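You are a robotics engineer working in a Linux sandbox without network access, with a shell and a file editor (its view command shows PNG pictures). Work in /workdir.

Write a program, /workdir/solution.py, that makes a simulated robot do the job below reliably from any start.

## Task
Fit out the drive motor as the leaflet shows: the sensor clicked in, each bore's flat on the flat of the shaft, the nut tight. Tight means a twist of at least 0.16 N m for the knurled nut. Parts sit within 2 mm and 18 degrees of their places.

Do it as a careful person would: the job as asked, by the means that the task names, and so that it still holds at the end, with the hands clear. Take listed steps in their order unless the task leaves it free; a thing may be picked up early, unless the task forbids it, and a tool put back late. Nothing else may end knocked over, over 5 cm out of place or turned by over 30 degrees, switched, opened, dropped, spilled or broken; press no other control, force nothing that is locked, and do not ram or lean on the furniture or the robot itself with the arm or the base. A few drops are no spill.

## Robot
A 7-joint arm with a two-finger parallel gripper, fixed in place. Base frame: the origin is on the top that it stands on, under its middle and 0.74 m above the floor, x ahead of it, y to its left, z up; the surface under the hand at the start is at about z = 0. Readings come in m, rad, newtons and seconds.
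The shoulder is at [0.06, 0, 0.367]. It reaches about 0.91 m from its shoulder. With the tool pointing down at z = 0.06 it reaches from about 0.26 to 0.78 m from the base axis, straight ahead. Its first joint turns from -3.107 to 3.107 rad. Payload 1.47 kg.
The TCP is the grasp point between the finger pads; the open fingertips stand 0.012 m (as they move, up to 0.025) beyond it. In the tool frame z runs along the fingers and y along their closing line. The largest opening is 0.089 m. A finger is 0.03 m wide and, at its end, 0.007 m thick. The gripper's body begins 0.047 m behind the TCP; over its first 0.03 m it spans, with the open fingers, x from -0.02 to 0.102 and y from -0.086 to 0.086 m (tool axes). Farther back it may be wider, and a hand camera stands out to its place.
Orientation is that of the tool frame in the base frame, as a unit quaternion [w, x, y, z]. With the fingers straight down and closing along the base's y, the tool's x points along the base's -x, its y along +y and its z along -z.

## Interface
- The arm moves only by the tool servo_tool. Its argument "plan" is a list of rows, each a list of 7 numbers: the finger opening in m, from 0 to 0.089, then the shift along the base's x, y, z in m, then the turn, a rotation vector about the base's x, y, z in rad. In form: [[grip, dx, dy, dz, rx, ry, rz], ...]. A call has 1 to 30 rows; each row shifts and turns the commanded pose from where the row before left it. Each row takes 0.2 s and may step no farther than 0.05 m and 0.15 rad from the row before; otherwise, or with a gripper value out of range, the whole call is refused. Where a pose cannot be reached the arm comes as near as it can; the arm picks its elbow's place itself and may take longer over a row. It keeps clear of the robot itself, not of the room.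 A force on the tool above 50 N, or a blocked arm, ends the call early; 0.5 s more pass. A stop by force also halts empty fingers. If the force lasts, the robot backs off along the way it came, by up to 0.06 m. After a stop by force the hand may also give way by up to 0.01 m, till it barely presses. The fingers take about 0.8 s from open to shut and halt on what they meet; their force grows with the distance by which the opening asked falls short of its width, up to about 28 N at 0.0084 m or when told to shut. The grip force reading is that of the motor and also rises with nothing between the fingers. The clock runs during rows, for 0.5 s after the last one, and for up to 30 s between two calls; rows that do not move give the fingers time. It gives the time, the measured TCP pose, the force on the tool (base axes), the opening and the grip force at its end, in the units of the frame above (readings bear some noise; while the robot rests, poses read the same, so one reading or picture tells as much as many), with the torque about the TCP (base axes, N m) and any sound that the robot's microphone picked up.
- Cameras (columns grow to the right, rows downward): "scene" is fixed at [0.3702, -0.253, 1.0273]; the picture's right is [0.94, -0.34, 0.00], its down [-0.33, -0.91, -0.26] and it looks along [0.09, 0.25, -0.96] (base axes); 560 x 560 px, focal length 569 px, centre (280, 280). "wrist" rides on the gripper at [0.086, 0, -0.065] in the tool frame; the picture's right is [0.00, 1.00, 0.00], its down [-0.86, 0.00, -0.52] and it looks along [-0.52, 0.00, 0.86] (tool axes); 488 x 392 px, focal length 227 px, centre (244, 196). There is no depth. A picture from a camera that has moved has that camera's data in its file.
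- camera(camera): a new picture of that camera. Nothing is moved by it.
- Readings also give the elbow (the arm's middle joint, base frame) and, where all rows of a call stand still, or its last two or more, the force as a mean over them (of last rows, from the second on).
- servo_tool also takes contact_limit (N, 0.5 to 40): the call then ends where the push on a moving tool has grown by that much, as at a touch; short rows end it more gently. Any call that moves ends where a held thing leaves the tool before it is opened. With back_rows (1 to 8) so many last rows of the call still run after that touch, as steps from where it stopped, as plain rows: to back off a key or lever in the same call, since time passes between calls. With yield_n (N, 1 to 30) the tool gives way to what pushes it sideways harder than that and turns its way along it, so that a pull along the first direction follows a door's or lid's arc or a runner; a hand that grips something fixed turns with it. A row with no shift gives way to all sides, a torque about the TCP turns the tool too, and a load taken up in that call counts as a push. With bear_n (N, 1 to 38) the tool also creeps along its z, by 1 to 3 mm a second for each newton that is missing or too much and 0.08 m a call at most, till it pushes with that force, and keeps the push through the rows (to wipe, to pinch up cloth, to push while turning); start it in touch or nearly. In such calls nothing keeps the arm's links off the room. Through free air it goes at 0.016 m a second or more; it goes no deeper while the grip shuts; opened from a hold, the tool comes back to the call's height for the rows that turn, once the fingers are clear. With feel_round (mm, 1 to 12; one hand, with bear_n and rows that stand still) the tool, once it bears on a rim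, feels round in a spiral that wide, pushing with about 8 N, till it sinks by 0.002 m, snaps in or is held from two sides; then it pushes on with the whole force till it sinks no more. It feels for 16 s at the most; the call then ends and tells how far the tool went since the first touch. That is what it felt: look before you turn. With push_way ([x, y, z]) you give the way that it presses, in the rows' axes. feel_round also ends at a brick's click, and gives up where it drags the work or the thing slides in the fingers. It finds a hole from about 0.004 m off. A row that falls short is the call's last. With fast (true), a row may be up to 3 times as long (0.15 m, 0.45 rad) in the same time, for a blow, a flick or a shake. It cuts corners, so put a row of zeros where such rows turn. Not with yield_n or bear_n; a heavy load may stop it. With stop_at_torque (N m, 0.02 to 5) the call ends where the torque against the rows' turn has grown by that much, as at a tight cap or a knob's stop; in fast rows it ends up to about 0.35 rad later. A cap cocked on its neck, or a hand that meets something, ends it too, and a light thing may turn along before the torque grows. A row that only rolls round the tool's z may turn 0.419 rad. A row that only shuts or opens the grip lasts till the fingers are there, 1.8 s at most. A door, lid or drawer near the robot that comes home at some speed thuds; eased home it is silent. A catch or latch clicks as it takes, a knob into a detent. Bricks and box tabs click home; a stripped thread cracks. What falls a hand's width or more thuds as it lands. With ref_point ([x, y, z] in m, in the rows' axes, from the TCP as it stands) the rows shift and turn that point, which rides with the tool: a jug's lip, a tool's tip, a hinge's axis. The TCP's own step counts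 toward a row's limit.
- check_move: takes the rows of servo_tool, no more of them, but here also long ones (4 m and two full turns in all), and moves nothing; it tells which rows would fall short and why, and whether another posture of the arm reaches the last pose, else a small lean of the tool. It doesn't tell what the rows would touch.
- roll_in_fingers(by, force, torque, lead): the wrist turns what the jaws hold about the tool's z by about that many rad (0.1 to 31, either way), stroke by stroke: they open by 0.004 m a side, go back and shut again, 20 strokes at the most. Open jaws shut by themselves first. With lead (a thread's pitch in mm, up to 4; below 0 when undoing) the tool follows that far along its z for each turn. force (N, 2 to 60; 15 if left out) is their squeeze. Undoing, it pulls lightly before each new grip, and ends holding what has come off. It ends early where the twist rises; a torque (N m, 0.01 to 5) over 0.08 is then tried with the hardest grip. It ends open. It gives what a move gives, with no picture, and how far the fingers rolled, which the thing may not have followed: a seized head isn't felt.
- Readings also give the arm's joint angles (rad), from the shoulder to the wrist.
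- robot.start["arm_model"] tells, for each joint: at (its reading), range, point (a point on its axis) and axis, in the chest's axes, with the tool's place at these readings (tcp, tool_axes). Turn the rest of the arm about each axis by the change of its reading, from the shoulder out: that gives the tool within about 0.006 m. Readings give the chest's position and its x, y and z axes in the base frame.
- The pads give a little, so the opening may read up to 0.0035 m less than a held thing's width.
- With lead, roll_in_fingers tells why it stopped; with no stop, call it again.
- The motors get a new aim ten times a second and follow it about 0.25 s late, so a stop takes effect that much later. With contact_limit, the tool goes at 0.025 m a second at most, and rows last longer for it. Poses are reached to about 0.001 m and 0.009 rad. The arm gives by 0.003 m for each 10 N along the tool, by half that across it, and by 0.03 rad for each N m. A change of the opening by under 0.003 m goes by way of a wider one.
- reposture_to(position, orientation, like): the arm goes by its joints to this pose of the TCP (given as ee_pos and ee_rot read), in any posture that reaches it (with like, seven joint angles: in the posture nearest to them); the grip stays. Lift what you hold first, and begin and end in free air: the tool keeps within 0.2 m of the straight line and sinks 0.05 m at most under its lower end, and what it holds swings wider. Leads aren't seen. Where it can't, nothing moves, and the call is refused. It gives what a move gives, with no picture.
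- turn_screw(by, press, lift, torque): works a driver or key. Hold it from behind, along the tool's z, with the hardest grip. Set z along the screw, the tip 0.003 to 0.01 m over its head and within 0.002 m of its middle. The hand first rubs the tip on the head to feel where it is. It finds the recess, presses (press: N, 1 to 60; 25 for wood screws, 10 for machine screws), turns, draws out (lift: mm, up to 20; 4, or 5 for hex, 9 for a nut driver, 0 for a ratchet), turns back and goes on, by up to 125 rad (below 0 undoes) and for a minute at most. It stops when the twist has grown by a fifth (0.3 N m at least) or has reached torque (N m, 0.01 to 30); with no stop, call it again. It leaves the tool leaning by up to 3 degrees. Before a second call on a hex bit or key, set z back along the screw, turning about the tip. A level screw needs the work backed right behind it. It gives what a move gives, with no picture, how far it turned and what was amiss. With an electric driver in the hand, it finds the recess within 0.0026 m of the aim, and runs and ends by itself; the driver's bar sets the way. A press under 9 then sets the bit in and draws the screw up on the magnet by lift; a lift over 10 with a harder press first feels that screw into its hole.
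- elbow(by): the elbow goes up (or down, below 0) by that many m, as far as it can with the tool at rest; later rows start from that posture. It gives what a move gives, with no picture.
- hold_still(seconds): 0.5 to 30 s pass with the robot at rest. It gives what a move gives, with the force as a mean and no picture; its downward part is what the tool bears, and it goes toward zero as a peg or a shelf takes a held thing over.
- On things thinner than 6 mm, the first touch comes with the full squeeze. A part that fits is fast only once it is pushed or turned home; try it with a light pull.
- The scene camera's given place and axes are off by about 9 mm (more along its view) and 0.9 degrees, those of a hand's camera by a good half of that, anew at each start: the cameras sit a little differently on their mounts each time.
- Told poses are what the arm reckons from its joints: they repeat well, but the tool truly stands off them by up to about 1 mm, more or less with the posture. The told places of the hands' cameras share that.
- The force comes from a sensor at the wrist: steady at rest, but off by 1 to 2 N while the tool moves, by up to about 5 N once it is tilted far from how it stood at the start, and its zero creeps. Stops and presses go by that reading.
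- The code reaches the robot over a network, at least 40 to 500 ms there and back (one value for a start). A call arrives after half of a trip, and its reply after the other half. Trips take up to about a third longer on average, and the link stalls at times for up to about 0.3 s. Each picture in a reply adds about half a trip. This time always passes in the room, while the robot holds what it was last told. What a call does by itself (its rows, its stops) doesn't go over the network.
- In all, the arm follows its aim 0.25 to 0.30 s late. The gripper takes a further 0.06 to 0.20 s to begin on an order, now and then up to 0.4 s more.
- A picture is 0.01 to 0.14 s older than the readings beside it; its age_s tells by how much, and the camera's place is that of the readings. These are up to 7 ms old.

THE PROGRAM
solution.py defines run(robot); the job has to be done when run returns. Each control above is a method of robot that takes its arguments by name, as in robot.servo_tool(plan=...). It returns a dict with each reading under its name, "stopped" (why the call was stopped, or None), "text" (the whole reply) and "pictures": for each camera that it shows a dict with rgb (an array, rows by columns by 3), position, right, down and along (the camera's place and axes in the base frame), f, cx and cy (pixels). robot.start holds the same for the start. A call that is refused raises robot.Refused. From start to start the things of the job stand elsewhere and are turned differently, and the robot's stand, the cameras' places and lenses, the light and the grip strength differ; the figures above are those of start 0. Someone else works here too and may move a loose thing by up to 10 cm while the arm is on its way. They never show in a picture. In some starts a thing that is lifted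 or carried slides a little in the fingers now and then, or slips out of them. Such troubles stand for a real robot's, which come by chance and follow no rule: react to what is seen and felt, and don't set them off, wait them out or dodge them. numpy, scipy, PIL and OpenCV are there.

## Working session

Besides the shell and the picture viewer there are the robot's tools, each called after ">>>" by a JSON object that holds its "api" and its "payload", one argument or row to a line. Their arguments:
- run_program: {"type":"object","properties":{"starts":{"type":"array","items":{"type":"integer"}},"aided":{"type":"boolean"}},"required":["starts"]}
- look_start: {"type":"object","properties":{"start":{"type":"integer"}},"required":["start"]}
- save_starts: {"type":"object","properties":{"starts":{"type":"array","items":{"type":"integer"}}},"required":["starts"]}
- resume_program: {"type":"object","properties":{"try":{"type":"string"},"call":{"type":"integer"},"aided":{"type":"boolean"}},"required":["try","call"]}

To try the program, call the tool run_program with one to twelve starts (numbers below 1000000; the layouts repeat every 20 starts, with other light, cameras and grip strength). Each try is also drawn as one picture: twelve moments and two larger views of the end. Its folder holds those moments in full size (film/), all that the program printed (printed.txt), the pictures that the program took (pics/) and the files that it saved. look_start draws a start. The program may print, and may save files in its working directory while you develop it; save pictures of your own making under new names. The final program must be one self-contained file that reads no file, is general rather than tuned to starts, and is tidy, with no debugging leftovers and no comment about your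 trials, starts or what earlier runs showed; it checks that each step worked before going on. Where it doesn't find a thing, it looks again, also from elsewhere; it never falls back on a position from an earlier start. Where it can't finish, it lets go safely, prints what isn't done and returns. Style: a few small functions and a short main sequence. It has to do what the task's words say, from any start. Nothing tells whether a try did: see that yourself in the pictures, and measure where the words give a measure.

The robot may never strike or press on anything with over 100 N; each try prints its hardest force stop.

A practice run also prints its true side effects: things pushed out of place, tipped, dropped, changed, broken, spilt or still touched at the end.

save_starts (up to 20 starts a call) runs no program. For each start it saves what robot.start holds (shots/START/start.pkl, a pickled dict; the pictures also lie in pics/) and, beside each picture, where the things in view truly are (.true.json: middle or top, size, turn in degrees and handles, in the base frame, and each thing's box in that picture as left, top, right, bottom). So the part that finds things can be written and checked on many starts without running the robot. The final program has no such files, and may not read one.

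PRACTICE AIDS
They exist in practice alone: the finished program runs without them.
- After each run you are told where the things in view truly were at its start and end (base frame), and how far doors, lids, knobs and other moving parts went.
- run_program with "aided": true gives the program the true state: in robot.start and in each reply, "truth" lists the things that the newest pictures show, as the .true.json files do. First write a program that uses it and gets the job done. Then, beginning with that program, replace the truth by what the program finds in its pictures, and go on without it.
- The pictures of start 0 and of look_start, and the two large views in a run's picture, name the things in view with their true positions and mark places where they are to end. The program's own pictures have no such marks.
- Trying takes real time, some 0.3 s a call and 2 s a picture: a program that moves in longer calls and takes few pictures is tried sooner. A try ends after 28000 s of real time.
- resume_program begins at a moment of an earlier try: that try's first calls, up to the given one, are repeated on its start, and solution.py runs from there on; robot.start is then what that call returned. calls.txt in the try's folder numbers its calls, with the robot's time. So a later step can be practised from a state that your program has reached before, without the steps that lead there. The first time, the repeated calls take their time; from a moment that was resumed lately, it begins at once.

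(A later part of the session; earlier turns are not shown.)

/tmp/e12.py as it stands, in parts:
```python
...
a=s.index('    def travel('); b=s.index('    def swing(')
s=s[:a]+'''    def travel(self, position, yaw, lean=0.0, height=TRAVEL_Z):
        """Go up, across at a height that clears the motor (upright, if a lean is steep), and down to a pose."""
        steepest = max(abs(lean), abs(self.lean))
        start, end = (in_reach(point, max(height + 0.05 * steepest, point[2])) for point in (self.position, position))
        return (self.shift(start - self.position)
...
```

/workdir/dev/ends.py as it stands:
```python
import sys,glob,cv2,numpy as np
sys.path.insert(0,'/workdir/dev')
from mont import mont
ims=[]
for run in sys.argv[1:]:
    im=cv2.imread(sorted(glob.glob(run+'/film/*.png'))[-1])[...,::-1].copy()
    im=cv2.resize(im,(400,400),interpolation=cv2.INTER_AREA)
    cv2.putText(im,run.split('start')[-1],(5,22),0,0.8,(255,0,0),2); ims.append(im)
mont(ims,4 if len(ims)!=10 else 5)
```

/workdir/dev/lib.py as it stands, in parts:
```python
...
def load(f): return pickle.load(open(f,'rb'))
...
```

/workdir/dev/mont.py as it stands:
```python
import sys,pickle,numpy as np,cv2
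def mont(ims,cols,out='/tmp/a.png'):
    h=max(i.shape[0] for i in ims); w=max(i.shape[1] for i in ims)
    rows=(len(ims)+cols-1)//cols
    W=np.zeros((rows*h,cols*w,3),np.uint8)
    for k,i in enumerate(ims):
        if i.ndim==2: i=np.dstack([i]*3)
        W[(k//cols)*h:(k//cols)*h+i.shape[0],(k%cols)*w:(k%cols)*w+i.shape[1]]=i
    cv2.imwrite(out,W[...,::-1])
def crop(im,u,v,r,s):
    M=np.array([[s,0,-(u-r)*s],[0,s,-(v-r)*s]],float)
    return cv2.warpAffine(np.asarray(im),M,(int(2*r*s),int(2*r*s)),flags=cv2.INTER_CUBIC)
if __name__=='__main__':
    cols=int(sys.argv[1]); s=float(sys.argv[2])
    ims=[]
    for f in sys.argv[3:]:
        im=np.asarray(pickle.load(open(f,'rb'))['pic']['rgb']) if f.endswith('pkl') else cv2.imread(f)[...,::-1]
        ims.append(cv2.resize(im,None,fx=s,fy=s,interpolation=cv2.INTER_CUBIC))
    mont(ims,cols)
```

```bash
cd /workdir; for d in runs/0*; do f=$d/log.txt; [ -f $f ] || f=$d/printed.txt; [ -f $f ] || continue; if grep -q "left the tool" $f; then forced=$(grep -c -i "forced" $f); drop=$(grep -m1 -o "^DROP *= *.*" $d/solution.py); echo "$(python3 dev/events.py $d 2>/dev/null | tr '|' '\n' | grep LEFT | awk '{printf "%s ", $0}' | sed 's/SLID[^t]*t[0-9]*//g' | cut -c1-170) :: ${d##*/} $drop"; fi; done | grep -v "DROP *= *[1-9'\"]" | tail -50; sed -n 1,80p dev/dbg.py
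```

```text
 flywheel0 LEFT[ 0.25 -0.05  0.27]row 5   pulley0 LEFT[ 0.39 -0.03  0.23]row 6   :: 014_start0 
 flywheel0 LEFT[ 0.27 -0.25  0.27]row 2   :: 015_start2 
 sensor1 LEFT[0.19 0.52 0.27]row 8   :: 016_start11 
 disc0 LEFT[ 0.49 -0.1   0.23]row 3   :: 016_start8 
 flywheel0 LEFT[0.15 0.29 0.26]row 6 q0.24   :: 017_start5 DROP=0
 disc0 LEFT[ 0.46 -0.06  0.25]row 6 q0.19   disc1 OFF[-86.6  -7.9   0. ] ([0.66, 0.023, 0.007], 0, 35) LEFT[ 0.46 -0.06  0.24]row 8 q0.23   flywheel0 LEFT[ 0.3  -0.17  0. :: 019_start44 
 flywheel0 LEFT[0.29 0.06 0.18]row 6 q0.21   flywheel1 LEFT[0.29 0.07 0.26]row 1 q0.23   :: 019_start47 
 fan0 LEFT[0.49 0.42 0.25]row 1 q0.25   flywheel0 NOPLAN no put LEFT[0.41 0.28 0.26]row 9 q0.26   pulley0 askew0 LEFT[0.25 0.41 0.13]row 7   pulley5 askew90 LEFT[0.21 0.3 :: 021_start45 
 pulley0 askew0 LEFT[0.27 0.2  0.32]row 1   :: 021_start46 
 disc4 q0.05 ([0.424, -0.028, 0.095], 0, 159) comb LEFT[ 0.4  -0.    0.19]row 3   flywheel0 LEFT[0.42 0.13 0.26]row 10 q0.19   nut0 askew0 LEFT[ 0.31 -0.07  0.22]row 7   :: 022_start49 
 spacer0 LEFT[ 0.46 -0.04  0.24]row 10 q0.3   flywheel0 LEFT[ 0.26 -0.05  0.26]row 6 q0.19   :: 023_start60 
 disc0  q0.31 f f f F LEFT[0.53 0.09 0.23]row 3   :: 023_start65 
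 pulley0 LEFT[0.24 0.15 0.19]row 6 q0.23   pulley2 LEFT[ 0.41 -0.05  0.24]row 9 q0.27   :: 023_start66 
 pulley0 LEFT[0.26 0.42 0.24]row 6 q0.33   pulley1 askew90 q0.08 ([0.239, 0.46, 0.014], 90, 53) askew90 comb comb NOPLAN TRAVEL FAILED@0.078 q0.31 ([0.239, 0.46, 0.014],  :: 024_start65 
 flywheel0  LEFT[ 0.46 -0.21  0.28]row 15   :: 024_start70 
 nut0 LEFT[0.02 0.52 0.24]row 6 q0.2   :: 024_start71 
 fan0 LEFT[ 0.43 -0.17  0.25]row 17 q0.21   :: 024_start77 
 disc6 q0.08 ([0.443, -0.06, 0.007], 180, 68) [array([ 0.4453, -0.0711,  0.    ])] askew180 LEFT[ 0.45 -0.03  0.34]row 19   :: 031_start65 
032_start65 disc0 askew180 LEFT[0.53 0.09 0.14]row 7   :: 032_start65 
 disc1 askew180 NO GRIP@0.031 ([0.045, 0.375, 0.007], 180, 31) [array([0.0356, 0.3757, 0.    ])] askew180 LEFT[0.05 0.41 0.07]row 9   fan0 askew0 LEFT[0.08 0.45 0.07]row  :: 033_start85 
 fan0 askew0 LEFT[ 0.6  -0.23  0.09]row 1   :: 033_start86 
 disc0 askew0 LEFT[0.59 0.25 0.07]row 9   disc2 q0.14 ([0.243, -0.228, 0.007], 180, 38) [array([ 0.2462, -0.2372,  0.    ])] askew180 LEFT[ 0.27 -0.22  0.32]row 13   fan0 :: 033_start87 
 disc0 LEFT[ 0.44 -0.06  0.25]row 24 q0.27   :: 036_start89 
 fan1 q0.22 ([0.304, 0.26, 0.01], 180, 34) [array([0.3005, 0.2799, 0.    ])] askew180 LEFT[0.28 0.28 0.32]row 7   fan2 q0.03 ([0.136, 0.203, 0.01], 180, 43) [] askew180 T :: 036_start90 
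 fan1 askew180 LEFT[-0.17  0.42  0.05]row 3 ([-0.202, 0.438, 0.01], 180, 36) [array([-0.2195,  0.4401,  0.    ])] askew180 NO GRIP@0.041 askew180 NO GRIP@0.049 comb comb  :: 036_start91 
 fan2 q0.12 ([-0.192, 0.439, 0.01], 180, 38) [array([-0.2094,  0.4401,  0.    ])] askew180 NO GRIP@0.049 askew180 LEFT[-0.14  0.43  0.32]row 24   :: 037_start91 
 flywheel0 LEFT[ 0.26 -0.06  0.22]row 6 q0.18   :: 038_start80 
 pulley0 LEFT[0.31 0.01 0.24]row 6 q0.33   :: 038_start95 
 disc0 LEFT[ 0.39 -0.57  0.24]row 8 q0.25   pulley0 LEFT[ 0.28 -0.32  0.24]row 24 q0.34   :: 039_start123 
 flywheel0 LEFT[0.36 0.61 0.24]row 7   washer0 LEFT[0.23 0.16 0.16]row 1 q0.3   :: 039_start74 
 fan0 LEFT[ 0.42 -0.27  0.25]row 20 q0.3   fan1 q0.23 ([0.365, -0.22, 0.01], 180, 50) [array([ 0.3697, -0.2103,  0.    ])] askew180 LEFT[ 0.39 -0.19  0.32]row 7   :: 041_start123 
 flywheel0 LEFT[0.35 0.6  0.27]row 7   flywheel1 q0.11 ([0.369, 0.644, 0.012], 0, 41) [array([0.3605, 0.6304, 0.    ])] LEFT[0.34 0.6  0.26]row 6 q0.22   :: 041_start74 
 flywheel1 q0.02 ([0.179, 0.353, 0.012], 180, 24) [array([0.1644, 0.3559, 0.    ])] askew180 LEFT[0.11 0.36 0.33]row 9   :: 047_start145 
 flywheel0 askew0 LEFT[ 0.27 -0.08  0.11]row 2   :: 048_start160 
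048_start162 spacer0 LEFT[ 0.39 -0.14  0.24]row 19 q0.34   spacer3 LEFT[ 0.39 -0.17  0.24]row 9 q0.34   spacer4 q0.14 ([0.399, -0.313, 0.005], 0, 51) [array([ 0.3346, -0. :: 048_start162 
 flywheel0 askew0 LEFT[0.18 0.31 0.33]row 5   :: 048_start165 
056_start313 pulley0 askew180 LEFT[ 0.37 -0.2   0.32]row 28   :: 056_start313 
 flywheel0 LEFT[0.36 0.61 0.21]row 7   :: 057_start174 
 fan0 LEFT[ 0.6  -0.15  0.25]row 8 q0.34   flywheel2 q0.28 LEFT[ 0.66 -0.12  0.14]row 3 q0.26 NO GRIP@0.041 ([0.661, -0.104, 0.043], 90, 140) [array([ 0.6934, -0.103 ,  0 :: 057_start175 
 pulley0 askew0 LEFT[0.37 0.21 0.32]row 5   nut1 askew90 LEFT[0.32 0.17 0.25]row 6   :: 057_start176 
 pulley1 askew90 ([0.479, -0.259, 0.014], 90, 117) [array([ 0.479 , -0.2637,  0.    ])] q0.34 comb askew90 LEFT[ 0.48 -0.26  0.28]row 7   :: 057_start177 
059_start70 flywheel0 ([0.184, -0.038, 0.041], 90, 12) [array([ 0.1795, -0.0009,  0.    ])] comb comb ([0.184, -0.038, 0.041], 90, 27) [array([ 0.1795, -0.0009,  0.    ]) :: 059_start70 
062_start188 spacer0 NO GRIP@0.027 ([0.446, 0.079, 0.005], 0, 21) [array([0.445 , 0.0809, 0.    ]), array([0.445 , 0.0859, 0.    ])] LEFT[ 0.48 -0.04  0.24]row 9 q0.32   :: 062_start188 
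 flywheel2 LEFT[0.09 0.37 0.25]row 9 q0.21   :: 062_start194 


import pickle, sys, os
np.set_printoptions(precision=4, suppress=True, linewidth=200)
_LOG=open("log.txt","w")
def log(*a): print(*a,file=_LOG,flush=True)
_N=[0]
def _look(self, camera="wrist"):
    r=self.robot.camera(camera=camera); picture=r["pictures"][camera]; _N[0]+=1
    self.truth={t['name']:t for t in r.get('truth',[]) if 'tilt' in t}
    self.seen=getattr(self,'seen',{}); self.seen.update({k:(t['centre'],t['tilt'],_N[0]) for k,t in self.truth.items()})
    tag=sys._getframe(1).f_code.co_name.strip('<>_')
    if tag=='look_round': tag=sys._getframe(2).f_code.co_name
    pickle.dump(dict(pic=picture,mount=self.mount,truth=self.truth,tag=tag,read={k:v for k,v in self.reply.items() if k not in('pictures','text','truth')},yaw=self.yaw,lean=self.lean,part=getattr(self,'part',None)),open(f'd_{_N[0]:03d}_{camera}_{tag}.pkl','wb'))
    return View(picture, self.mount if camera == "wrist" else np.zeros(6))
Hand.look=_look
def compare(hand, part, pose, quality):
    t=hand.truth.get(part.name)
    if t:
        c=np.array([*t['centre'][:2],t['foot_top_z'][0]]); R=rot(UP*hand.yaw)
        log(f'   #{_N[0]} seen-true(hand axes)',((pose[:3]-c)@R*1000).round(1),'yaw',round(float(np.degrees(wrap(pose[3]-np.radians(t['yaw'])))),1),'q',round(quality,2),'true in hand',((c-hand.position)@R*1000).round(1),round(float(np.degrees(wrap(np.radians(t['yaw'])-hand.yaw))),1),'tilt',t['tilt'],'askew'*bool(part.turn),'LEANS%d'%np.degrees(part.tilt)*bool(part.tilt))
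    else: log(f'   #{_N[0]} seen',pose,'q',round(quality,2),'askew'*bool(part.turn))
def say(hand, tag):
    r=hand.reply
    extra=[l[:200] for l in r['text'].split('\n') if not l.startswith(('clock','ee_','contact_f','ft_','grip_w','finger_f','joint','elbow','chest','mean force'))]
    log(f"   {tag}: t={r['clock']} p={r['ee_pos']} F={r['contact_force']} w={r['grip_width']} q={np.round(r['joint angles'],1).tolist()}",*extra)
MODE='@DROP@'
_done={}
def meddle(hand, room, part, grasp):
    """Practice only: put the part somewhere awkward once."""
    k=PARTS.index(part)
    if MODE=='0' or _done.get(k): return False
    rng=np.random.default_rng(int(hand.reply['clock']*10)); kind=KINDS[0][k]
    if kind=='t' and grasp.turn_to: _done[k]=1
    if kind in '-t' or not grasp.direct: return False
    _done[k]=1
    h=hand.position[2]-(0.012 if part is WASHER else 0); a=rng.uniform(-np.pi,np.pi); lean=grasp.lean; b=bearing(room.motor)
    def drop(place,z,yaw,lean=lean):
        hand.travel(np.r_[place[:2],z],yaw,lean); hand.opening=hand.width+0.012; hand.send([],rest=3); hand.shift(-0.04*hand.axes[:,2]); hand.rise(0.3)
        log('   note PUT',kind,np.round(place[:2],3))
    if kind=='p':
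        a=b+rng.uniform(-2.3,2.3); r=rng.uniform(0.045+part.rim,0.075+part.rim*0.7)
        far=room.motor[:3]+heading(np.array(a))*(r+0.008); drop(far,h+0.028,a,-0.4)
    elif kind=='f':
        a=room.motor[3]+rng.choice([-1.7,1.7,3.14]); drop(room.motor[:3]+heading(np.array(a))*0.027,0.225 if k>4 else 0.155+0.0,a if abs(wrap(a-b))<2.7 else a+0.9,0.0 if k>4 else -0.4)
    elif kind=='s':
        p=np.array([rng.uniform(0.118,0.14),rng.uniform(-0.11,0.15),0]); yaw=bearing(p)+np.sign(-p[1])*-2.6
        g=plan_grasp(room,part,np.r_[p,0],yaw,0.004)
        if g is None: log('   note no put'); return False
        z=tool_axes(g.yaw,g.lean)[:,2]; hand.travel(g.position-0.05*z+UP*0.012,g.yaw,g.lean); hand.shift(0.05*z); hand.opening=hand.width+0.012; hand.send([],rest=3); hand.shift(-0.06*z); log('   note PUT s',p[:2].round(3))
    elif kind=='l':
        a=b+rng.uniform(-2.3,2.3); t=rng.uniform(0.35,0.6); out=heading(np.array(a)); ln=lean-t; z=tool_axes(a,ln)[:,2]
        foot=room.motor[:3]+out*(0.046+part.rim*np.cos(t))+UP*(part.rim*np.sin(t)+0.014); p=foot-h*z
        hand.travel(p-0.06*z,a,ln); hand.shift(0.06*z,step=0.01,contact_limit=5); hand.shift(-0.012*out,step=0.004,contact_limit=2); hand.shift(-0.02*UP,step=0.004,contact_limit=2)
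        hand.opening=hand.width+0.012; hand.send([],rest=3); hand.shift(-0.05*z); hand.look(); log('   note PUT l',hand.truth.get(part.name,{}).get('tilt')); hand.rise(0.3)
    elif kind=='d':
        a=b+rng.uniform(-2.5,2.5); r=rng.uniform(0.0,0.11); drop(room.motor[:3]+heading(np.array(a))*r,h+CARRY_Z,b+rng.uniform(-1,1))
    hand.opening=0.0; hand.width=0.05
    hand.send([],rest=3)
    return True
KINDS=['']
if MODE!='0':
    def fit_out(hand,left):
        room=Room(find_motor(hand)); room.survey(hand)
        modes=MODE.split('_'); n=int(open('/tmp/mode_count').read()) if os.path.exists('/tmp/mode_count') else int(hand.reply['clock']*10)
        KINDS[0]=modes[n%len(modes)]; print('kinds',KINDS[0])
        for part in list(left):
            if KINDS[0][PARTS.index(part)]!='x' and mount_part(hand,room,part): left.remove(part)
    def tighten(hand):
        hand.note(hand.robot.roll_in_fingers(by=3, lead=1.25, torque=0.25)); print('nut taken'); raise SystemExit
    _recognise=recognise
    def recognise(view,part,guess):
        shape,pose,q=_recognise(view,part,guess); k=PARTS.index(part)
        return shape._replace(turn=FLIP if part in WHEELS else QUARTER_TURN) if KINDS[0][k]=='t' and not _done.get(k) else shape,pose,q
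_note=Hand.note
_TR=open('track.txt','w')
def _n(self,reply):
    r=_note(self,reply); print(reply['clock'],*reply['ee_pos'],*reply['elbow'],*reply['joint angles'],file=_TR,flush=True)
    if 'leant on' in reply['text'] or 'blocked' in str(reply.get('stopped')): log('   note ARM HIT',reply['ee_pos'],reply['elbow'])
    return r
```

```bash
cd /workdir; cat > dev/slips.py <<'E'
import sys,glob,json,numpy as np
from PIL import Image
names='sensor spacer disc fan flywheel pulley washer nut'.split()
for run in sys.argv[1:]:
    fs=sorted(glob.glob(run+'/pics/*_wrist.json')); P=[json.load(open(f)) for f in fs]
    z=[p['position'][2] for p in P]; k=0; out=[]
    for i in range(len(z)-1):
        if z[i]<0.125 and P[i]['along'][2]<-0.7:
            trio=i+3<len(z) and all(abs(z[i+j]-0.30)<0.004 for j in (1,2,3))
            if trio or (i+1<len(z) and abs(z[i+1]-0.30)<0.002 and k==0): out.append(names[min(k,7)]+fs[i].split('/')[-1][:3])
            elif z[i+1]>0.19 and z[i+1]<0.33: k+=1
    print(run.split('/')[-1],k,*out)
E
python3 dev/slips.py runs/04[23]_* runs/05[12]_* runs/06[34]_* | awk 'NF>2 || $2!=8'
```

```text
042_start209 8 disc108 pulley259
043_start211 3 fan151
043_start217 8 flywheel179
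043_start218 7
051_start302 8 spacer076 pulley218
051_start304 8 pulley223
052_start311 8 disc124
052_start313 5 pulley197
052_start314 8 nut263
064_start333 8 pulley220
064_start335 8 flywheel155 pulley213
064_start337 8 sensor053 pulley229
064_start338 8 pulley198
064_start339 8 pulley200
```

```bash
cd /workdir; python3 -c "
import cv2,numpy as np
fs=['runs/064_start339/pics/252_wrist.png','runs/064_start339/pics/258_wrist.png','runs/064_start339/pics/289_wrist.png','runs/064_start339/pics/200_wrist.png','runs/064_start333/pics/306_wrist.png','runs/064_start333/pics/220_wrist.png','runs/064_start338/pics/198_wrist.png','runs/064_start338/pics/230_wrist.png']
out=[]
for f in fs:
    im=cv2.imread(f)[160:300,174:314]
    im=np.clip(255*(im/255.)**0.7,0,255).astype(np.uint8)
    out.append(cv2.resize(im,None,fx=3,fy=3,interpolation=cv2.INTER_CUBIC))
cv2.imwrite('/tmp/a.png',np.vstack([np.hstack(out[:4]),np.hstack(out[4:])]))
"; for s in 333 335 337 338 339; do echo $s; done; sed -n '160,182p' runs/064_start338/calls.txt | tr '\n' ';'; cat dev/resume.sh; sed -n 80,140p dev/dbg.py; cat dev/final.sh
```

```text
333
335
337
338
339
160 279.4 s servo_tool;161 281.5 s servo_tool;162 281.8 s camera;163 283.0 s servo_tool;164 285.5 s servo_tool;165 287.6 s servo_tool;166 287.8 s camera;167 289.9 s servo_tool;168 291.3 s servo_tool;169 292.3 s servo_tool;170 298.6 s servo_tool;171 300.8 s servo_tool;172 300.9 s camera;173 302.0 s servo_tool;174 304.1 s servo_tool;175 305.4 s servo_tool;176 305.6 s camera;177 306.7 s servo_tool;178 310.3 s servo_tool;179 311.6 s servo_tool;180 311.8 s camera;181 313.4 s servo_tool;182 315.5 s reposture_to;# usage: resume.sh RUN NPARTS_DONE [LAST]  -> debug build that goes on from there with a known motor
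cd /workdir; sh dev/build.sh 0; python3 dev/refit.py $1 $2 >/dev/null
python3 - "${3:-8}" >> solution.py <<'P'
import pickle,sys,numpy as np,zlib
m,mt,n,bare=pickle.load(open('/workdir/dev/known.pkl','rb'))
print(f'''
def fit_out(hand,left):
    import zlib
    hand.mount=np.array({mt.tolist()}); room=Room(np.array({m.tolist()}))
    room.once_bare=np.frombuffer(zlib.decompress({zlib.compress(bare.tobytes())!r}),bool).reshape({bare.shape}).copy()
    for p in PARTS[1:{n}]: room.add(p)
    del left[:{n}]; del left[{int(sys.argv[1])-n}:]
    room.survey(hand)
    while left and mount_part(hand, room, left[0]): left.pop(0)
''')
P
    return r
Hand.note=_n
cd /workdir; cat dev/p1_vision.py dev/p3_parts.py dev/p2_hand.py dev/p4_room.py dev/p5_job.py | grep -v '# dbg$' | sed 's/for attempt in range/for _ in range/' > solution.py
python3 -c "import ast;ast.parse(open('solution.py').read())"; wc -l solution.py; python3 -m pyflakes solution.py 2>&1 | head; awk 'length>120{print FILENAME":"NR": "length}' solution.py
```

View /tmp/a.png

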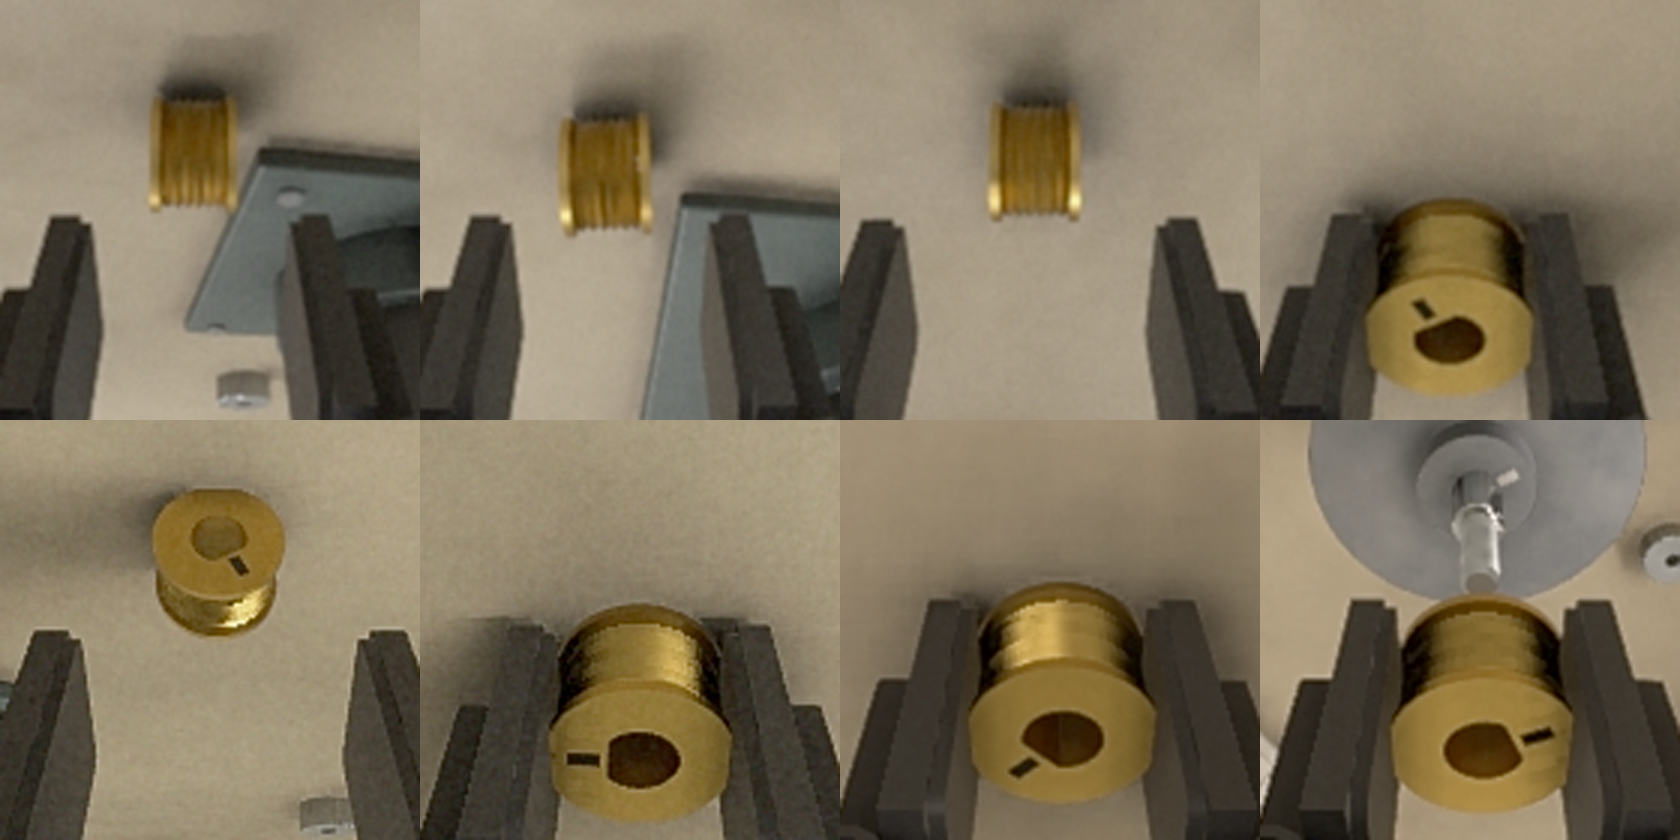

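```bash
cd /workdir; sed -n '166,176p' runs/064_start338/calls.txt | tr '\n' ';'; ls runs/064_start338/pics | grep -n png | sed -n '40,48p' | tr '\n' ' '; cat > solution.py <<'E'
import numpy as np
def show(tag,r):
    extra=[l[:160] for l in r['text'].split('\n') if not l.startswith(('clock','ee_','contact_f','ft_','grip_w','finger_f','joint','elbow','chest','mean force'))]
    print(tag,r['clock'],r['ee_pos'],r['contact_force'],r['grip_width'],r['finger_force'],*extra)
def run(robot):
    show('start',robot.start)
    for k in range(6):
        show('up',robot.servo_tool(plan=[[0,0,0,0.035,0,0,0]]))
    for k in range(6):
        show('side',robot.servo_tool(plan=[[0,0.01,-0.01,0,0,0,0]]*2))
E
```

```text
166 287.8 s camera;167 289.9 s servo_tool;168 291.3 s servo_tool;169 292.3 s servo_tool;170 298.6 s servo_tool;171 300.8 s servo_tool;172 300.9 s camera;173 302.0 s servo_tool;174 304.1 s servo_tool;175 305.4 s servo_tool;176 305.6 s camera;80:170_wrist.png 82:175_wrist.png 84:179_wrist.png 86:186_wrist.png 88:193_wrist.png 90:198_wrist.png 92:205_wrist.png 94:209_wrist.png 96:213_wrist.png 
```

```bash
cd /workdir; grep camera runs/064_start338/calls.txt | sed -n '41,46p'; sed -n '171,181p' runs/064_start338/calls.txt | tr '\n' ';'
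```

```text
155 272.6 s camera
162 281.8 s camera
166 287.8 s camera
172 300.9 s camera
176 305.6 s camera
180 311.8 s camera
171 300.8 s servo_tool;172 300.9 s camera;173 302.0 s servo_tool;174 304.1 s servo_tool;175 305.4 s servo_tool;176 305.6 s camera;177 306.7 s servo_tool;178 310.3 s servo_tool;179 311.6 s servo_tool;180 311.8 s camera;181 313.4 s servo_tool;
```

>>> {"api": "resume_program", "payload": {
  "try": "064_start338",
  "call": 166
}}

```text
start 338: the program ran to its end; ended at 301 s after 12 calls; force stops 0; side effects: none; picture: runs/065_start338/film.png
truly, at the start (base frame, m): shaft spacer middle [0.604, -0.154, 0.005], turned -85.0 degrees; magnet disc middle [0.548, 0.01, 0.007], turned 82.0 degrees; cooling fan middle [0.73, -0.173, 0.01], turned 122.0 degrees; iron flywheel middle [0.251, 0.073, 0.012], turned 29.0 degrees; belt pulley middle [0.309, 0.19, 0.01], turned 9.0 degrees; thrust washer middle [0.544, -0.29, 0.014], turned -45.0 degrees; speed sensor middle [0.375, 0.004, 0.012], turned 170.0 degrees; knurled nut middle [0.292, -0.019, 0.007], turned 150.0 degrees
truly, at the end (base frame, m): cooling fan middle [0.424, -0.099, 0.121], turned -46.0 degrees; iron flywheel middle [0.424, -0.099, 0.143], turned -43.0 degrees; thrust washer middle [0.544, -0.29, 0.014], turned -45.0 degrees; knurled nut middle [0.292, -0.019, 0.007], turned 150.0 degrees; motor leaflet middle [0.598, 0.194, 0.133], turned -46.0 degrees
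start 287.8 [0.3102, 0.1922, 0.0288] [0.3, -0.6, 0.0] 0.0281 28.4 taken
up 288.8 [0.3096, 0.1914, 0.0633] [-0.2, -0.7, -0.5] 0.0237 1.6
up 289.9 [0.3115, 0.1929, 0.0818] [0.5, 0.2, 1.2] 0.0 22.5 stopped in row 1: the held thing left the tool; the commanded pose is now the measured one
up 290.9 [0.3097, 0.1916, 0.116] [0.4, -1.0, 0.3] 0.0 22.6
up 291.8 [0.3104, 0.1924, 0.1512] [-0.2, -0.3, 0.1] 0.0 22.9
up 292.9 [0.3106, 0.1923, 0.1864] [0.0, -0.3, 0.0] 0.0 22.5
up 293.8 [0.3103, 0.1924, 0.2209] [-0.2, -0.6, -0.1] 0.0 22.8
side 295.1 [0.3304, 0.1717, 0.2213] [0.1, -0.5, -0.1] 0.0 23.1
side 296.2 [0.3506, 0.1519, 0.2208] [-0.2, -0.2, -0.1] 0.0 22.7
side 297.4 [0.3708, 0.1323, 0.2206] [0.8, -0.3, -0.2] 0.0 22.8
side 298.5 [0.3906, 0.1121, 0.2214] [0.0, -0.1, -0.2] 0.0 22.4
side 299.6 [0.4108, 0.0925, 0.2215] [0.1, -0.2, 0.0] 0.0 22.8
side 300.8 [0.4306, 0.0718, 0.2212] [0.0, -0.3, 0.1] 0.0 22.7
```

```bash
cd /workdir; cat > solution.py <<'E'
import numpy as np
def show(tag,r):
    extra=[l[:160] for l in r['text'].split('\n') if not l.startswith(('clock','ee_','contact_f','ft_','grip_w','finger_f','joint','elbow','chest','mean force'))]
    print(tag,r['clock'],r['ee_pos'],r['contact_force'],r['grip_width'],r['finger_force'],*extra)
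def run(robot):
    show('start',robot.start)
    show('deeper',robot.servo_tool(plan=[[0.0436,0,0,-0.0033,0,0,0]],contact_limit=5))
    show('take',robot.servo_tool(plan=[[0,0,0,0,0,0,0]]*3))
    for k in range(5):
        show('up',robot.servo_tool(plan=[[0,0,0,0.0175,0,0,0]]*2))
E
```

```text
(no output)
```

>>> {"api": "resume_program", "payload": {
  "try": "064_start338",
  "call": 164
}}

```text
start 338: the program ran to its end; ended at 294 s after 7 calls; force stops 0; side effects: none; picture: runs/066_start338/film.png
truly, at the start (base frame, m): shaft spacer middle [0.604, -0.154, 0.005], turned -85.0 degrees; magnet disc middle [0.548, 0.01, 0.007], turned 82.0 degrees; cooling fan middle [0.73, -0.173, 0.01], turned 122.0 degrees; iron flywheel middle [0.251, 0.073, 0.012], turned 29.0 degrees; belt pulley middle [0.309, 0.19, 0.01], turned 9.0 degrees; thrust washer middle [0.544, -0.29, 0.014], turned -45.0 degrees; speed sensor middle [0.375, 0.004, 0.012], turned 170.0 degrees; knurled nut middle [0.292, -0.019, 0.007], turned 150.0 degrees
truly, at the end (base frame, m): shaft spacer middle [0.424, -0.099, 0.093], turned -57.0 degrees; magnet disc middle [0.424, -0.099, 0.104], turned -46.0 degrees; cooling fan middle [0.424, -0.099, 0.121], turned -46.0 degrees; iron flywheel middle [0.424, -0.099, 0.143], turned -43.0 degrees; belt pulley middle [0.312, 0.189, 0.01], turned 15.0 degrees; thrust washer middle [0.544, -0.29, 0.014], turned -45.0 degrees; knurled nut middle [0.292, -0.019, 0.007], turned 150.0 degrees; motor leaflet middle [0.598, 0.194, 0.133], turned -46.0 degrees
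start 285.5 [0.31, 0.1922, 0.0285] [0.5, -0.4, 0.1] 0.0437 0.1
deeper 286.4 [0.3103, 0.192, 0.0253] [0.0, -0.6, 0.2] 0.0437 0.1
take 288.6 [0.3103, 0.1922, 0.0255] [-0.5, -0.2, 0.7] 0.0281 28.1
up 289.7 [0.3099, 0.1919, 0.0602] [0.2, -0.2, 0.2] 0.0065 2.4
up 290.6 [0.3111, 0.1928, 0.061] [0.9, -0.2, 0.5] 0.0 22.9 stopped in row 2: the held thing left the tool; the commanded pose is now the measured one
up 291.8 [0.3098, 0.1917, 0.0961] [-0.5, 0.0, 0.1] 0.0 22.7
up 292.9 [0.3099, 0.192, 0.1302] [0.5, -0.6, 0.4] 0.0 22.2
up 294.1 [0.3097, 0.1918, 0.1661] [-0.4, -0.4, 0.1] 0.0 22.5
```

```bash
cd /workdir; cp dev/final_v3.py solution.py; cmp solution.py runs/064_start330/solution.py && echo "same as the program tried"; grep -n -i -E "open\(|truth|dbg|pickle|start [0-9]" solution.py | head
```

```text
same as the program tried
```

>>> {"api": "run_program", "payload": {
  "starts": [7101,7223,7345,7467,7589,7610,7732,7854,7976,8098]
}}

```text
start 7101: the program ran to its end; ended at 609 s after 276 calls; force stops 0; side effects: none; picture: runs/067_start7101/film.png
truly, at the start (base frame, m): magnet disc middle [0.714, -0.26, 0.007], turned -168.0 degrees; cooling fan middle [0.379, -0.229, 0.01], turned 64.0 degrees; iron flywheel middle [0.333, 0.076, 0.012], turned 16.0 degrees; belt pulley middle [0.588, -0.124, 0.01], turned -98.0 degrees; thrust washer middle [0.58, -0.255, 0.014], turned -45.0 degrees; speed sensor middle [0.548, 0.029, 0.012], turned 37.0 degrees; knurled nut middle [0.653, -0.045, 0.007], turned -41.0 degrees
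truly, at the end (base frame, m): cooling fan middle [0.46, -0.064, 0.121], turned -45.0 degrees; iron flywheel middle [0.46, -0.063, 0.143], turned -46.0 degrees; belt pulley middle [0.46, -0.064, 0.165], turned -45.0 degrees; speed sensor middle [0.482, -0.086, 0.097], turned 135.0 degrees; knurled nut middle [0.46, -0.064, 0.187], turned -35.0 degrees; motor leaflet middle [0.621, 0.209, 0.133], turned -45.0 degrees
All parts are on and the nut is tight.

start 7223: the program ran to its end; ended at 521 s after 217 calls; force stops 0; side effects: none; picture: runs/067_start7223/film.png
truly, at the start (base frame, m): shaft spacer middle [0.195, -0.103, 0.005], turned -77.0 degrees; magnet disc middle [0.392, -0.575, 0.007], turned 106.0 degrees; cooling fan middle [0.42, -0.268, 0.01], turned -172.0 degrees; iron flywheel middle [0.145, -0.317, 0.012], turned -103.0 degrees; belt pulley middle [0.388, -0.104, 0.01], turned 124.0 degrees; thrust washer middle [0.23, -0.54, 0.014], turned -90.0 degrees; speed sensor middle [0.309, -0.186, 0.012], turned -60.0 degrees; knurled nut middle [0.212, -0.204, 0.007], turned -69.0 degrees; motor leaflet middle [0.606, -0.402, 0.133], turned -91.0 degrees
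truly, at the end (base frame, m): iron flywheel middle [0.28, -0.32, 0.143], turned -88.0 degrees; belt pulley middle [0.28, -0.32, 0.165], turned -89.0 degrees; knurled nut middle [0.28, -0.32, 0.187], turned -4.0 degrees; motor leaflet middle [0.606, -0.402, 0.133], turned -91.0 degrees
All parts are on and the nut is tight.

start 7345: the program ran to its end; ended at 761 s after 389 calls; force stops 0; side effects: none; picture: runs/067_start7345/film.png
truly, at the start (base frame, m): shaft spacer middle [0.113, 0.477, 0.005], turned -30.0 degrees; magnet disc middle [0.487, 0.128, 0.007], turned -144.0 degrees; cooling fan middle [0.495, 0.422, 0.01], turned -172.0 degrees; iron flywheel middle [0.154, 0.286, 0.012], turned 24.0 degrees; belt pulley middle [0.255, 0.423, 0.01], turned 74.0 degrees; thrust washer middle [0.64, 0.23, 0.014], turned 0.0 degrees; speed sensor middle [0.522, 0.266, 0.012], turned -102.0 degrees; knurled nut middle [0.404, 0.133, 0.007], turned 101.0 degrees; motor leaflet middle [0.377, 0.597, 0.133], turned 3.0 degrees
truly, at the end (base frame, m): iron flywheel middle [0.42, 0.28, 0.143], turned -1.0 degrees; belt pulley middle [0.42, 0.28, 0.165], turned 3.0 degrees; knurled nut middle [0.42, 0.28, 0.187], turned 117.0 degrees; motor leaflet middle [0.377, 0.597, 0.133], turned 3.0 degrees
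truly, parts that move: service kit box inner wall turns from 90 (shut) to 0 (open) degrees: -0 at the start, -0 to -0 on the way, -0 at the end
All parts are on and the nut is tight.

start 7467: the program ran to its end; ended at 567 s after 218 calls; force stops 0; side effects: none; picture: runs/067_start7467/film.png
truly, at the start (base frame, m): shaft spacer middle [0.27, 0.331, 0.005], turned -105.0 degrees; magnet disc middle [0.618, 0.291, 0.007], turned -99.0 degrees; cooling fan middle [0.406, 0.469, 0.01], turned 175.0 degrees; iron flywheel middle [0.291, 0.065, 0.012], turned 77.0 degrees; belt pulley middle [0.442, 0.179, 0.01], turned 103.0 degrees; thrust washer middle [0.573, 0.403, 0.014], turned 45.0 degrees; speed sensor middle [0.342, 0.402, 0.012], turned 48.0 degrees; knurled nut middle [0.21, 0.231, 0.007], turned 25.0 degrees; motor leaflet middle [0.154, 0.505, 0.133], turned 46.0 degrees
truly, at the end (base frame, m): cooling fan middle [0.382, 0.283, 0.121], turned 43.0 degrees; iron flywheel middle [0.382, 0.283, 0.143], turned 47.0 degrees; belt pulley middle [0.382, 0.283, 0.165], turned 45.0 degrees; knurled nut middle [0.382, 0.283, 0.187], turned 10.0 degrees; motor leaflet middle [0.154, 0.505, 0.133], turned 46.0 degrees
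All parts are on and the nut is tight.

start 7589: the program ran to its end; ended at 495 s after 203 calls; force stops 0; side effects: none; picture: runs/067_start7589/film.png
truly, at the start (base frame, m): magnet disc middle [0.497, -0.16, 0.007], turned 153.0 degrees; cooling fan middle [0.718, -0.283, 0.01], turned -179.0 degrees; iron flywheel middle [0.42, 0.13, 0.012], turned 136.0 degrees; belt pulley middle [0.274, 0.02, 0.01], turned -154.0 degrees; thrust washer middle [0.544, -0.219, 0.014], turned -45.0 degrees; speed sensor middle [0.326, 0.079, 0.012], turned 121.0 degrees; knurled nut middle [0.319, -0.066, 0.007], turned -160.0 degrees; motor leaflet middle [0.581, 0.274, 0.133], turned -43.0 degrees
truly, at the end (base frame, m): magnet disc middle [0.424, -0.029, 0.104], turned -43.0 degrees; cooling fan middle [0.424, -0.028, 0.121], turned -43.0 degrees; iron flywheel middle [0.424, -0.028, 0.143], turned -44.0 degrees; belt pulley middle [0.424, -0.028, 0.165], turned -45.0 degrees; thrust washer middle [0.425, -0.028, 0.177], turned 97.0 degrees; knurled nut middle [0.424, -0.028, 0.187], turned -16.0 degrees; motor leaflet middle [0.581, 0.274, 0.133], turned -43.0 degrees
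All parts are on and the nut is tight.

start 7610: the program ran to its end; ended at 451 s after 198 calls; force stops 0; side effects: none; picture: runs/067_start7610/film.png
truly, at the start (base frame, m): shaft spacer middle [0.435, -0.029, 0.005], turned -6.0 degrees; magnet disc middle [0.67, -0.314, 0.007], turned -112.0 degrees; cooling fan middle [0.514, -0.481, 0.01], turned 77.0 degrees; iron flywheel middle [0.28, -0.02, 0.012], turned -35.0 degrees; belt pulley middle [0.403, 0.033, 0.01], turned -53.0 degrees; thrust washer middle [0.58, -0.396, 0.014], turned -45.0 degrees; speed sensor middle [0.564, -0.304, 0.012], turned 99.0 degrees; knurled nut middle [0.284, -0.148, 0.007], turned -103.0 degrees
truly, at the end (base frame, m): cooling fan middle [0.46, -0.205, 0.121], turned -45.0 degrees; iron flywheel middle [0.46, -0.205, 0.143], turned -43.0 degrees; belt pulley middle [0.46, -0.205, 0.165], turned -45.0 degrees; knurled nut middle [0.46, -0.205, 0.187], turned -105.0 degrees; motor leaflet middle [0.618, 0.065, 0.133], turned -50.0 degrees
All parts are on and the nut is tight.

start 7732: the program ran to its end; ended at 718 s after 324 calls; force stops 0; side effects: none; picture: runs/067_start7732/film.png
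truly, at the start (base frame, m): shaft spacer middle [0.373, 0.188, 0.005], turned 146.0 degrees; magnet disc middle [0.67, -0.351, 0.007], turned 120.0 degrees; cooling fan middle [0.699, -0.157, 0.01], turned -65.0 degrees; iron flywheel middle [0.299, 0.258, 0.012], turned 15.0 degrees; belt pulley middle [0.332, 0.114, 0.01], turned -109.0 degrees; thrust washer middle [0.58, -0.255, 0.014], turned -45.0 degrees; speed sensor middle [0.378, -0.216, 0.012], turned 119.0 degrees; knurled nut middle [0.636, -0.081, 0.007], turned 60.0 degrees; motor leaflet middle [0.685, 0.145, 0.133], turned -40.0 degrees
truly, at the end (base frame, m): iron flywheel middle [0.46, -0.064, 0.143], turned -41.0 degrees; belt pulley middle [0.46, -0.064, 0.165], turned -45.0 degrees; knurled nut middle [0.46, -0.064, 0.187], turned 63.0 degrees; motor leaflet middle [0.685, 0.145, 0.133], turned -40.0 degrees
All parts are on and the nut is tight.

start 7854: the program ran to its end; ended at 537 s after 218 calls; force stops 0; side effects: none; picture: runs/067_start7854/film.png
truly, at the start (base frame, m): shaft spacer middle [0.231, 0.662, 0.005], turned -130.0 degrees; magnet disc middle [0.299, 0.169, 0.007], turned 85.0 degrees; cooling fan middle [0.111, 0.349, 0.01], turned -98.0 degrees; iron flywheel middle [0.388, 0.677, 0.012], turned -17.0 degrees; belt pulley middle [0.389, 0.278, 0.01], turned 95.0 degrees; thrust washer middle [0.23, 0.16, 0.014], turned -90.0 degrees; speed sensor middle [0.424, 0.456, 0.012], turned 52.0 degrees; knurled nut middle [0.331, 0.521, 0.007], turned 105.0 degrees; motor leaflet middle [0.605, 0.355, 0.133], turned -90.0 degrees
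truly, at the end (base frame, m): iron flywheel middle [0.28, 0.38, 0.143], turned -88.0 degrees; belt pulley middle [0.28, 0.38, 0.165], turned -90.0 degrees; knurled nut middle [0.28, 0.38, 0.187], turned 102.0 degrees; motor leaflet middle [0.605, 0.355, 0.133], turned -90.0 degrees
All parts are on and the nut is tight.

start 7976: the program ran to its end; ended at 514 s after 216 calls; force stops 0; side effects: none; picture: runs/067_start7976/film.png
truly, at the start (base frame, m): shaft spacer middle [0.21, 0.199, 0.005], turned -166.0 degrees; magnet disc middle [0.462, -0.175, 0.007], turned -39.0 degrees; cooling fan middle [0.556, 0.021, 0.01], turned 170.0 degrees; iron flywheel middle [0.336, 0.168, 0.012], turned 89.0 degrees; belt pulley middle [0.48, 0.133, 0.01], turned 2.0 degrees; thrust washer middle [0.544, -0.219, 0.014], turned -45.0 degrees; speed sensor middle [0.436, -0.315, 0.012], turned 32.0 degrees; knurled nut middle [0.312, 0.022, 0.007], turned 57.0 degrees; motor leaflet middle [0.644, 0.185, 0.133], turned -46.0 degrees
truly, at the end (base frame, m): cooling fan middle [0.424, -0.029, 0.121], turned -44.0 degrees; iron flywheel middle [0.424, -0.028, 0.143], turned -45.0 degrees; belt pulley middle [0.425, -0.028, 0.165], turned -44.0 degrees; thrust washer middle [0.424, -0.028, 0.177], turned -68.0 degrees; speed sensor middle [0.446, -0.05, 0.097], turned 134.0 degrees; knurled nut middle [0.424, -0.028, 0.187], turned 123.0 degrees; motor leaflet middle [0.644, 0.185, 0.133], turned -46.0 degrees
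All parts are on and the nut is tight.

start 8098: the program ran to its end; ended at 488 s after 202 calls; force stops 0; side effects: none; picture: runs/067_start8098/film.png
truly, at the start (base frame, m): shaft spacer middle [0.604, -0.154, 0.005], turned -85.0 degrees; magnet disc middle [0.548, 0.01, 0.007], turned 82.0 degrees; cooling fan middle [0.73, -0.173, 0.01], turned 122.0 degrees; iron flywheel middle [0.251, 0.073, 0.012], turned 29.0 degrees; belt pulley middle [0.309, 0.19, 0.01], turned 9.0 degrees; thrust washer middle [0.544, -0.29, 0.014], turned -45.0 degrees; speed sensor middle [0.375, 0.004, 0.012], turned 170.0 degrees; knurled nut middle [0.292, -0.019, 0.007], turned 150.0 degrees; motor leaflet middle [0.598, 0.194, 0.133], turned -46.0 degrees
truly, at the end (base frame, m): iron flywheel middle [0.424, -0.099, 0.143], turned -44.0 degrees; belt pulley middle [0.425, -0.099, 0.165], turned -44.0 degrees; knurled nut middle [0.424, -0.099, 0.187], turned 139.0 degrees; motor leaflet middle [0.598, 0.194, 0.133], turned -46.0 degrees
All parts are on and the nut is tight.
```

```bash
cd /workdir; python3 dev/slips.py runs/067_*; for d in runs/067_*; do echo -n "${d##*start}:$(ls $d/pics/*.png|wc -l) "; done; echo; ls; ls shots | head -30 | tr '\n' ' '; python3 - <<'E'
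import json,glob
f=sorted(glob.glob('shots/*/pics/*scene.true.json'))[0]
d=json.load(open(f)); 
for t in (d if isinstance(d,list) else d.get('things',d)):
    if 'sensor' in str(t): print(t)
E
python3 dev/ends.py runs/067_*
```

```text
067_start7101 8 spacer113
067_start7223 8
067_start7345 8 sensor076 flywheel255 pulley359
067_start7467 8
067_start7589 8
067_start7610 8
067_start7732 8 spacer077 disc184 flywheel261
067_start7854 8
067_start7976 8
067_start8098 8
7101:68 7223:48 7345:85 7467:55 7589:48 7610:48 7732:74 7854:50 7976:54 8098:47 
dev
pics
runs
shots
solution.py
start0
0 1 10 11 12 13 14 15 16 17 18 19 2 20 21 22 23 24 25 26 27 28 29 3 30 31 32 33 34 35 {'name': 'speed sensor', 'centre': [0.529, -0.218, 0.012], 'size': [0.012, 0.016, 0.023], 'yaw': 37.0, 'tilt': 0, 'foot_top_z': [0.0, 0.023], 'box': [362, 383, 375, 394]}
```

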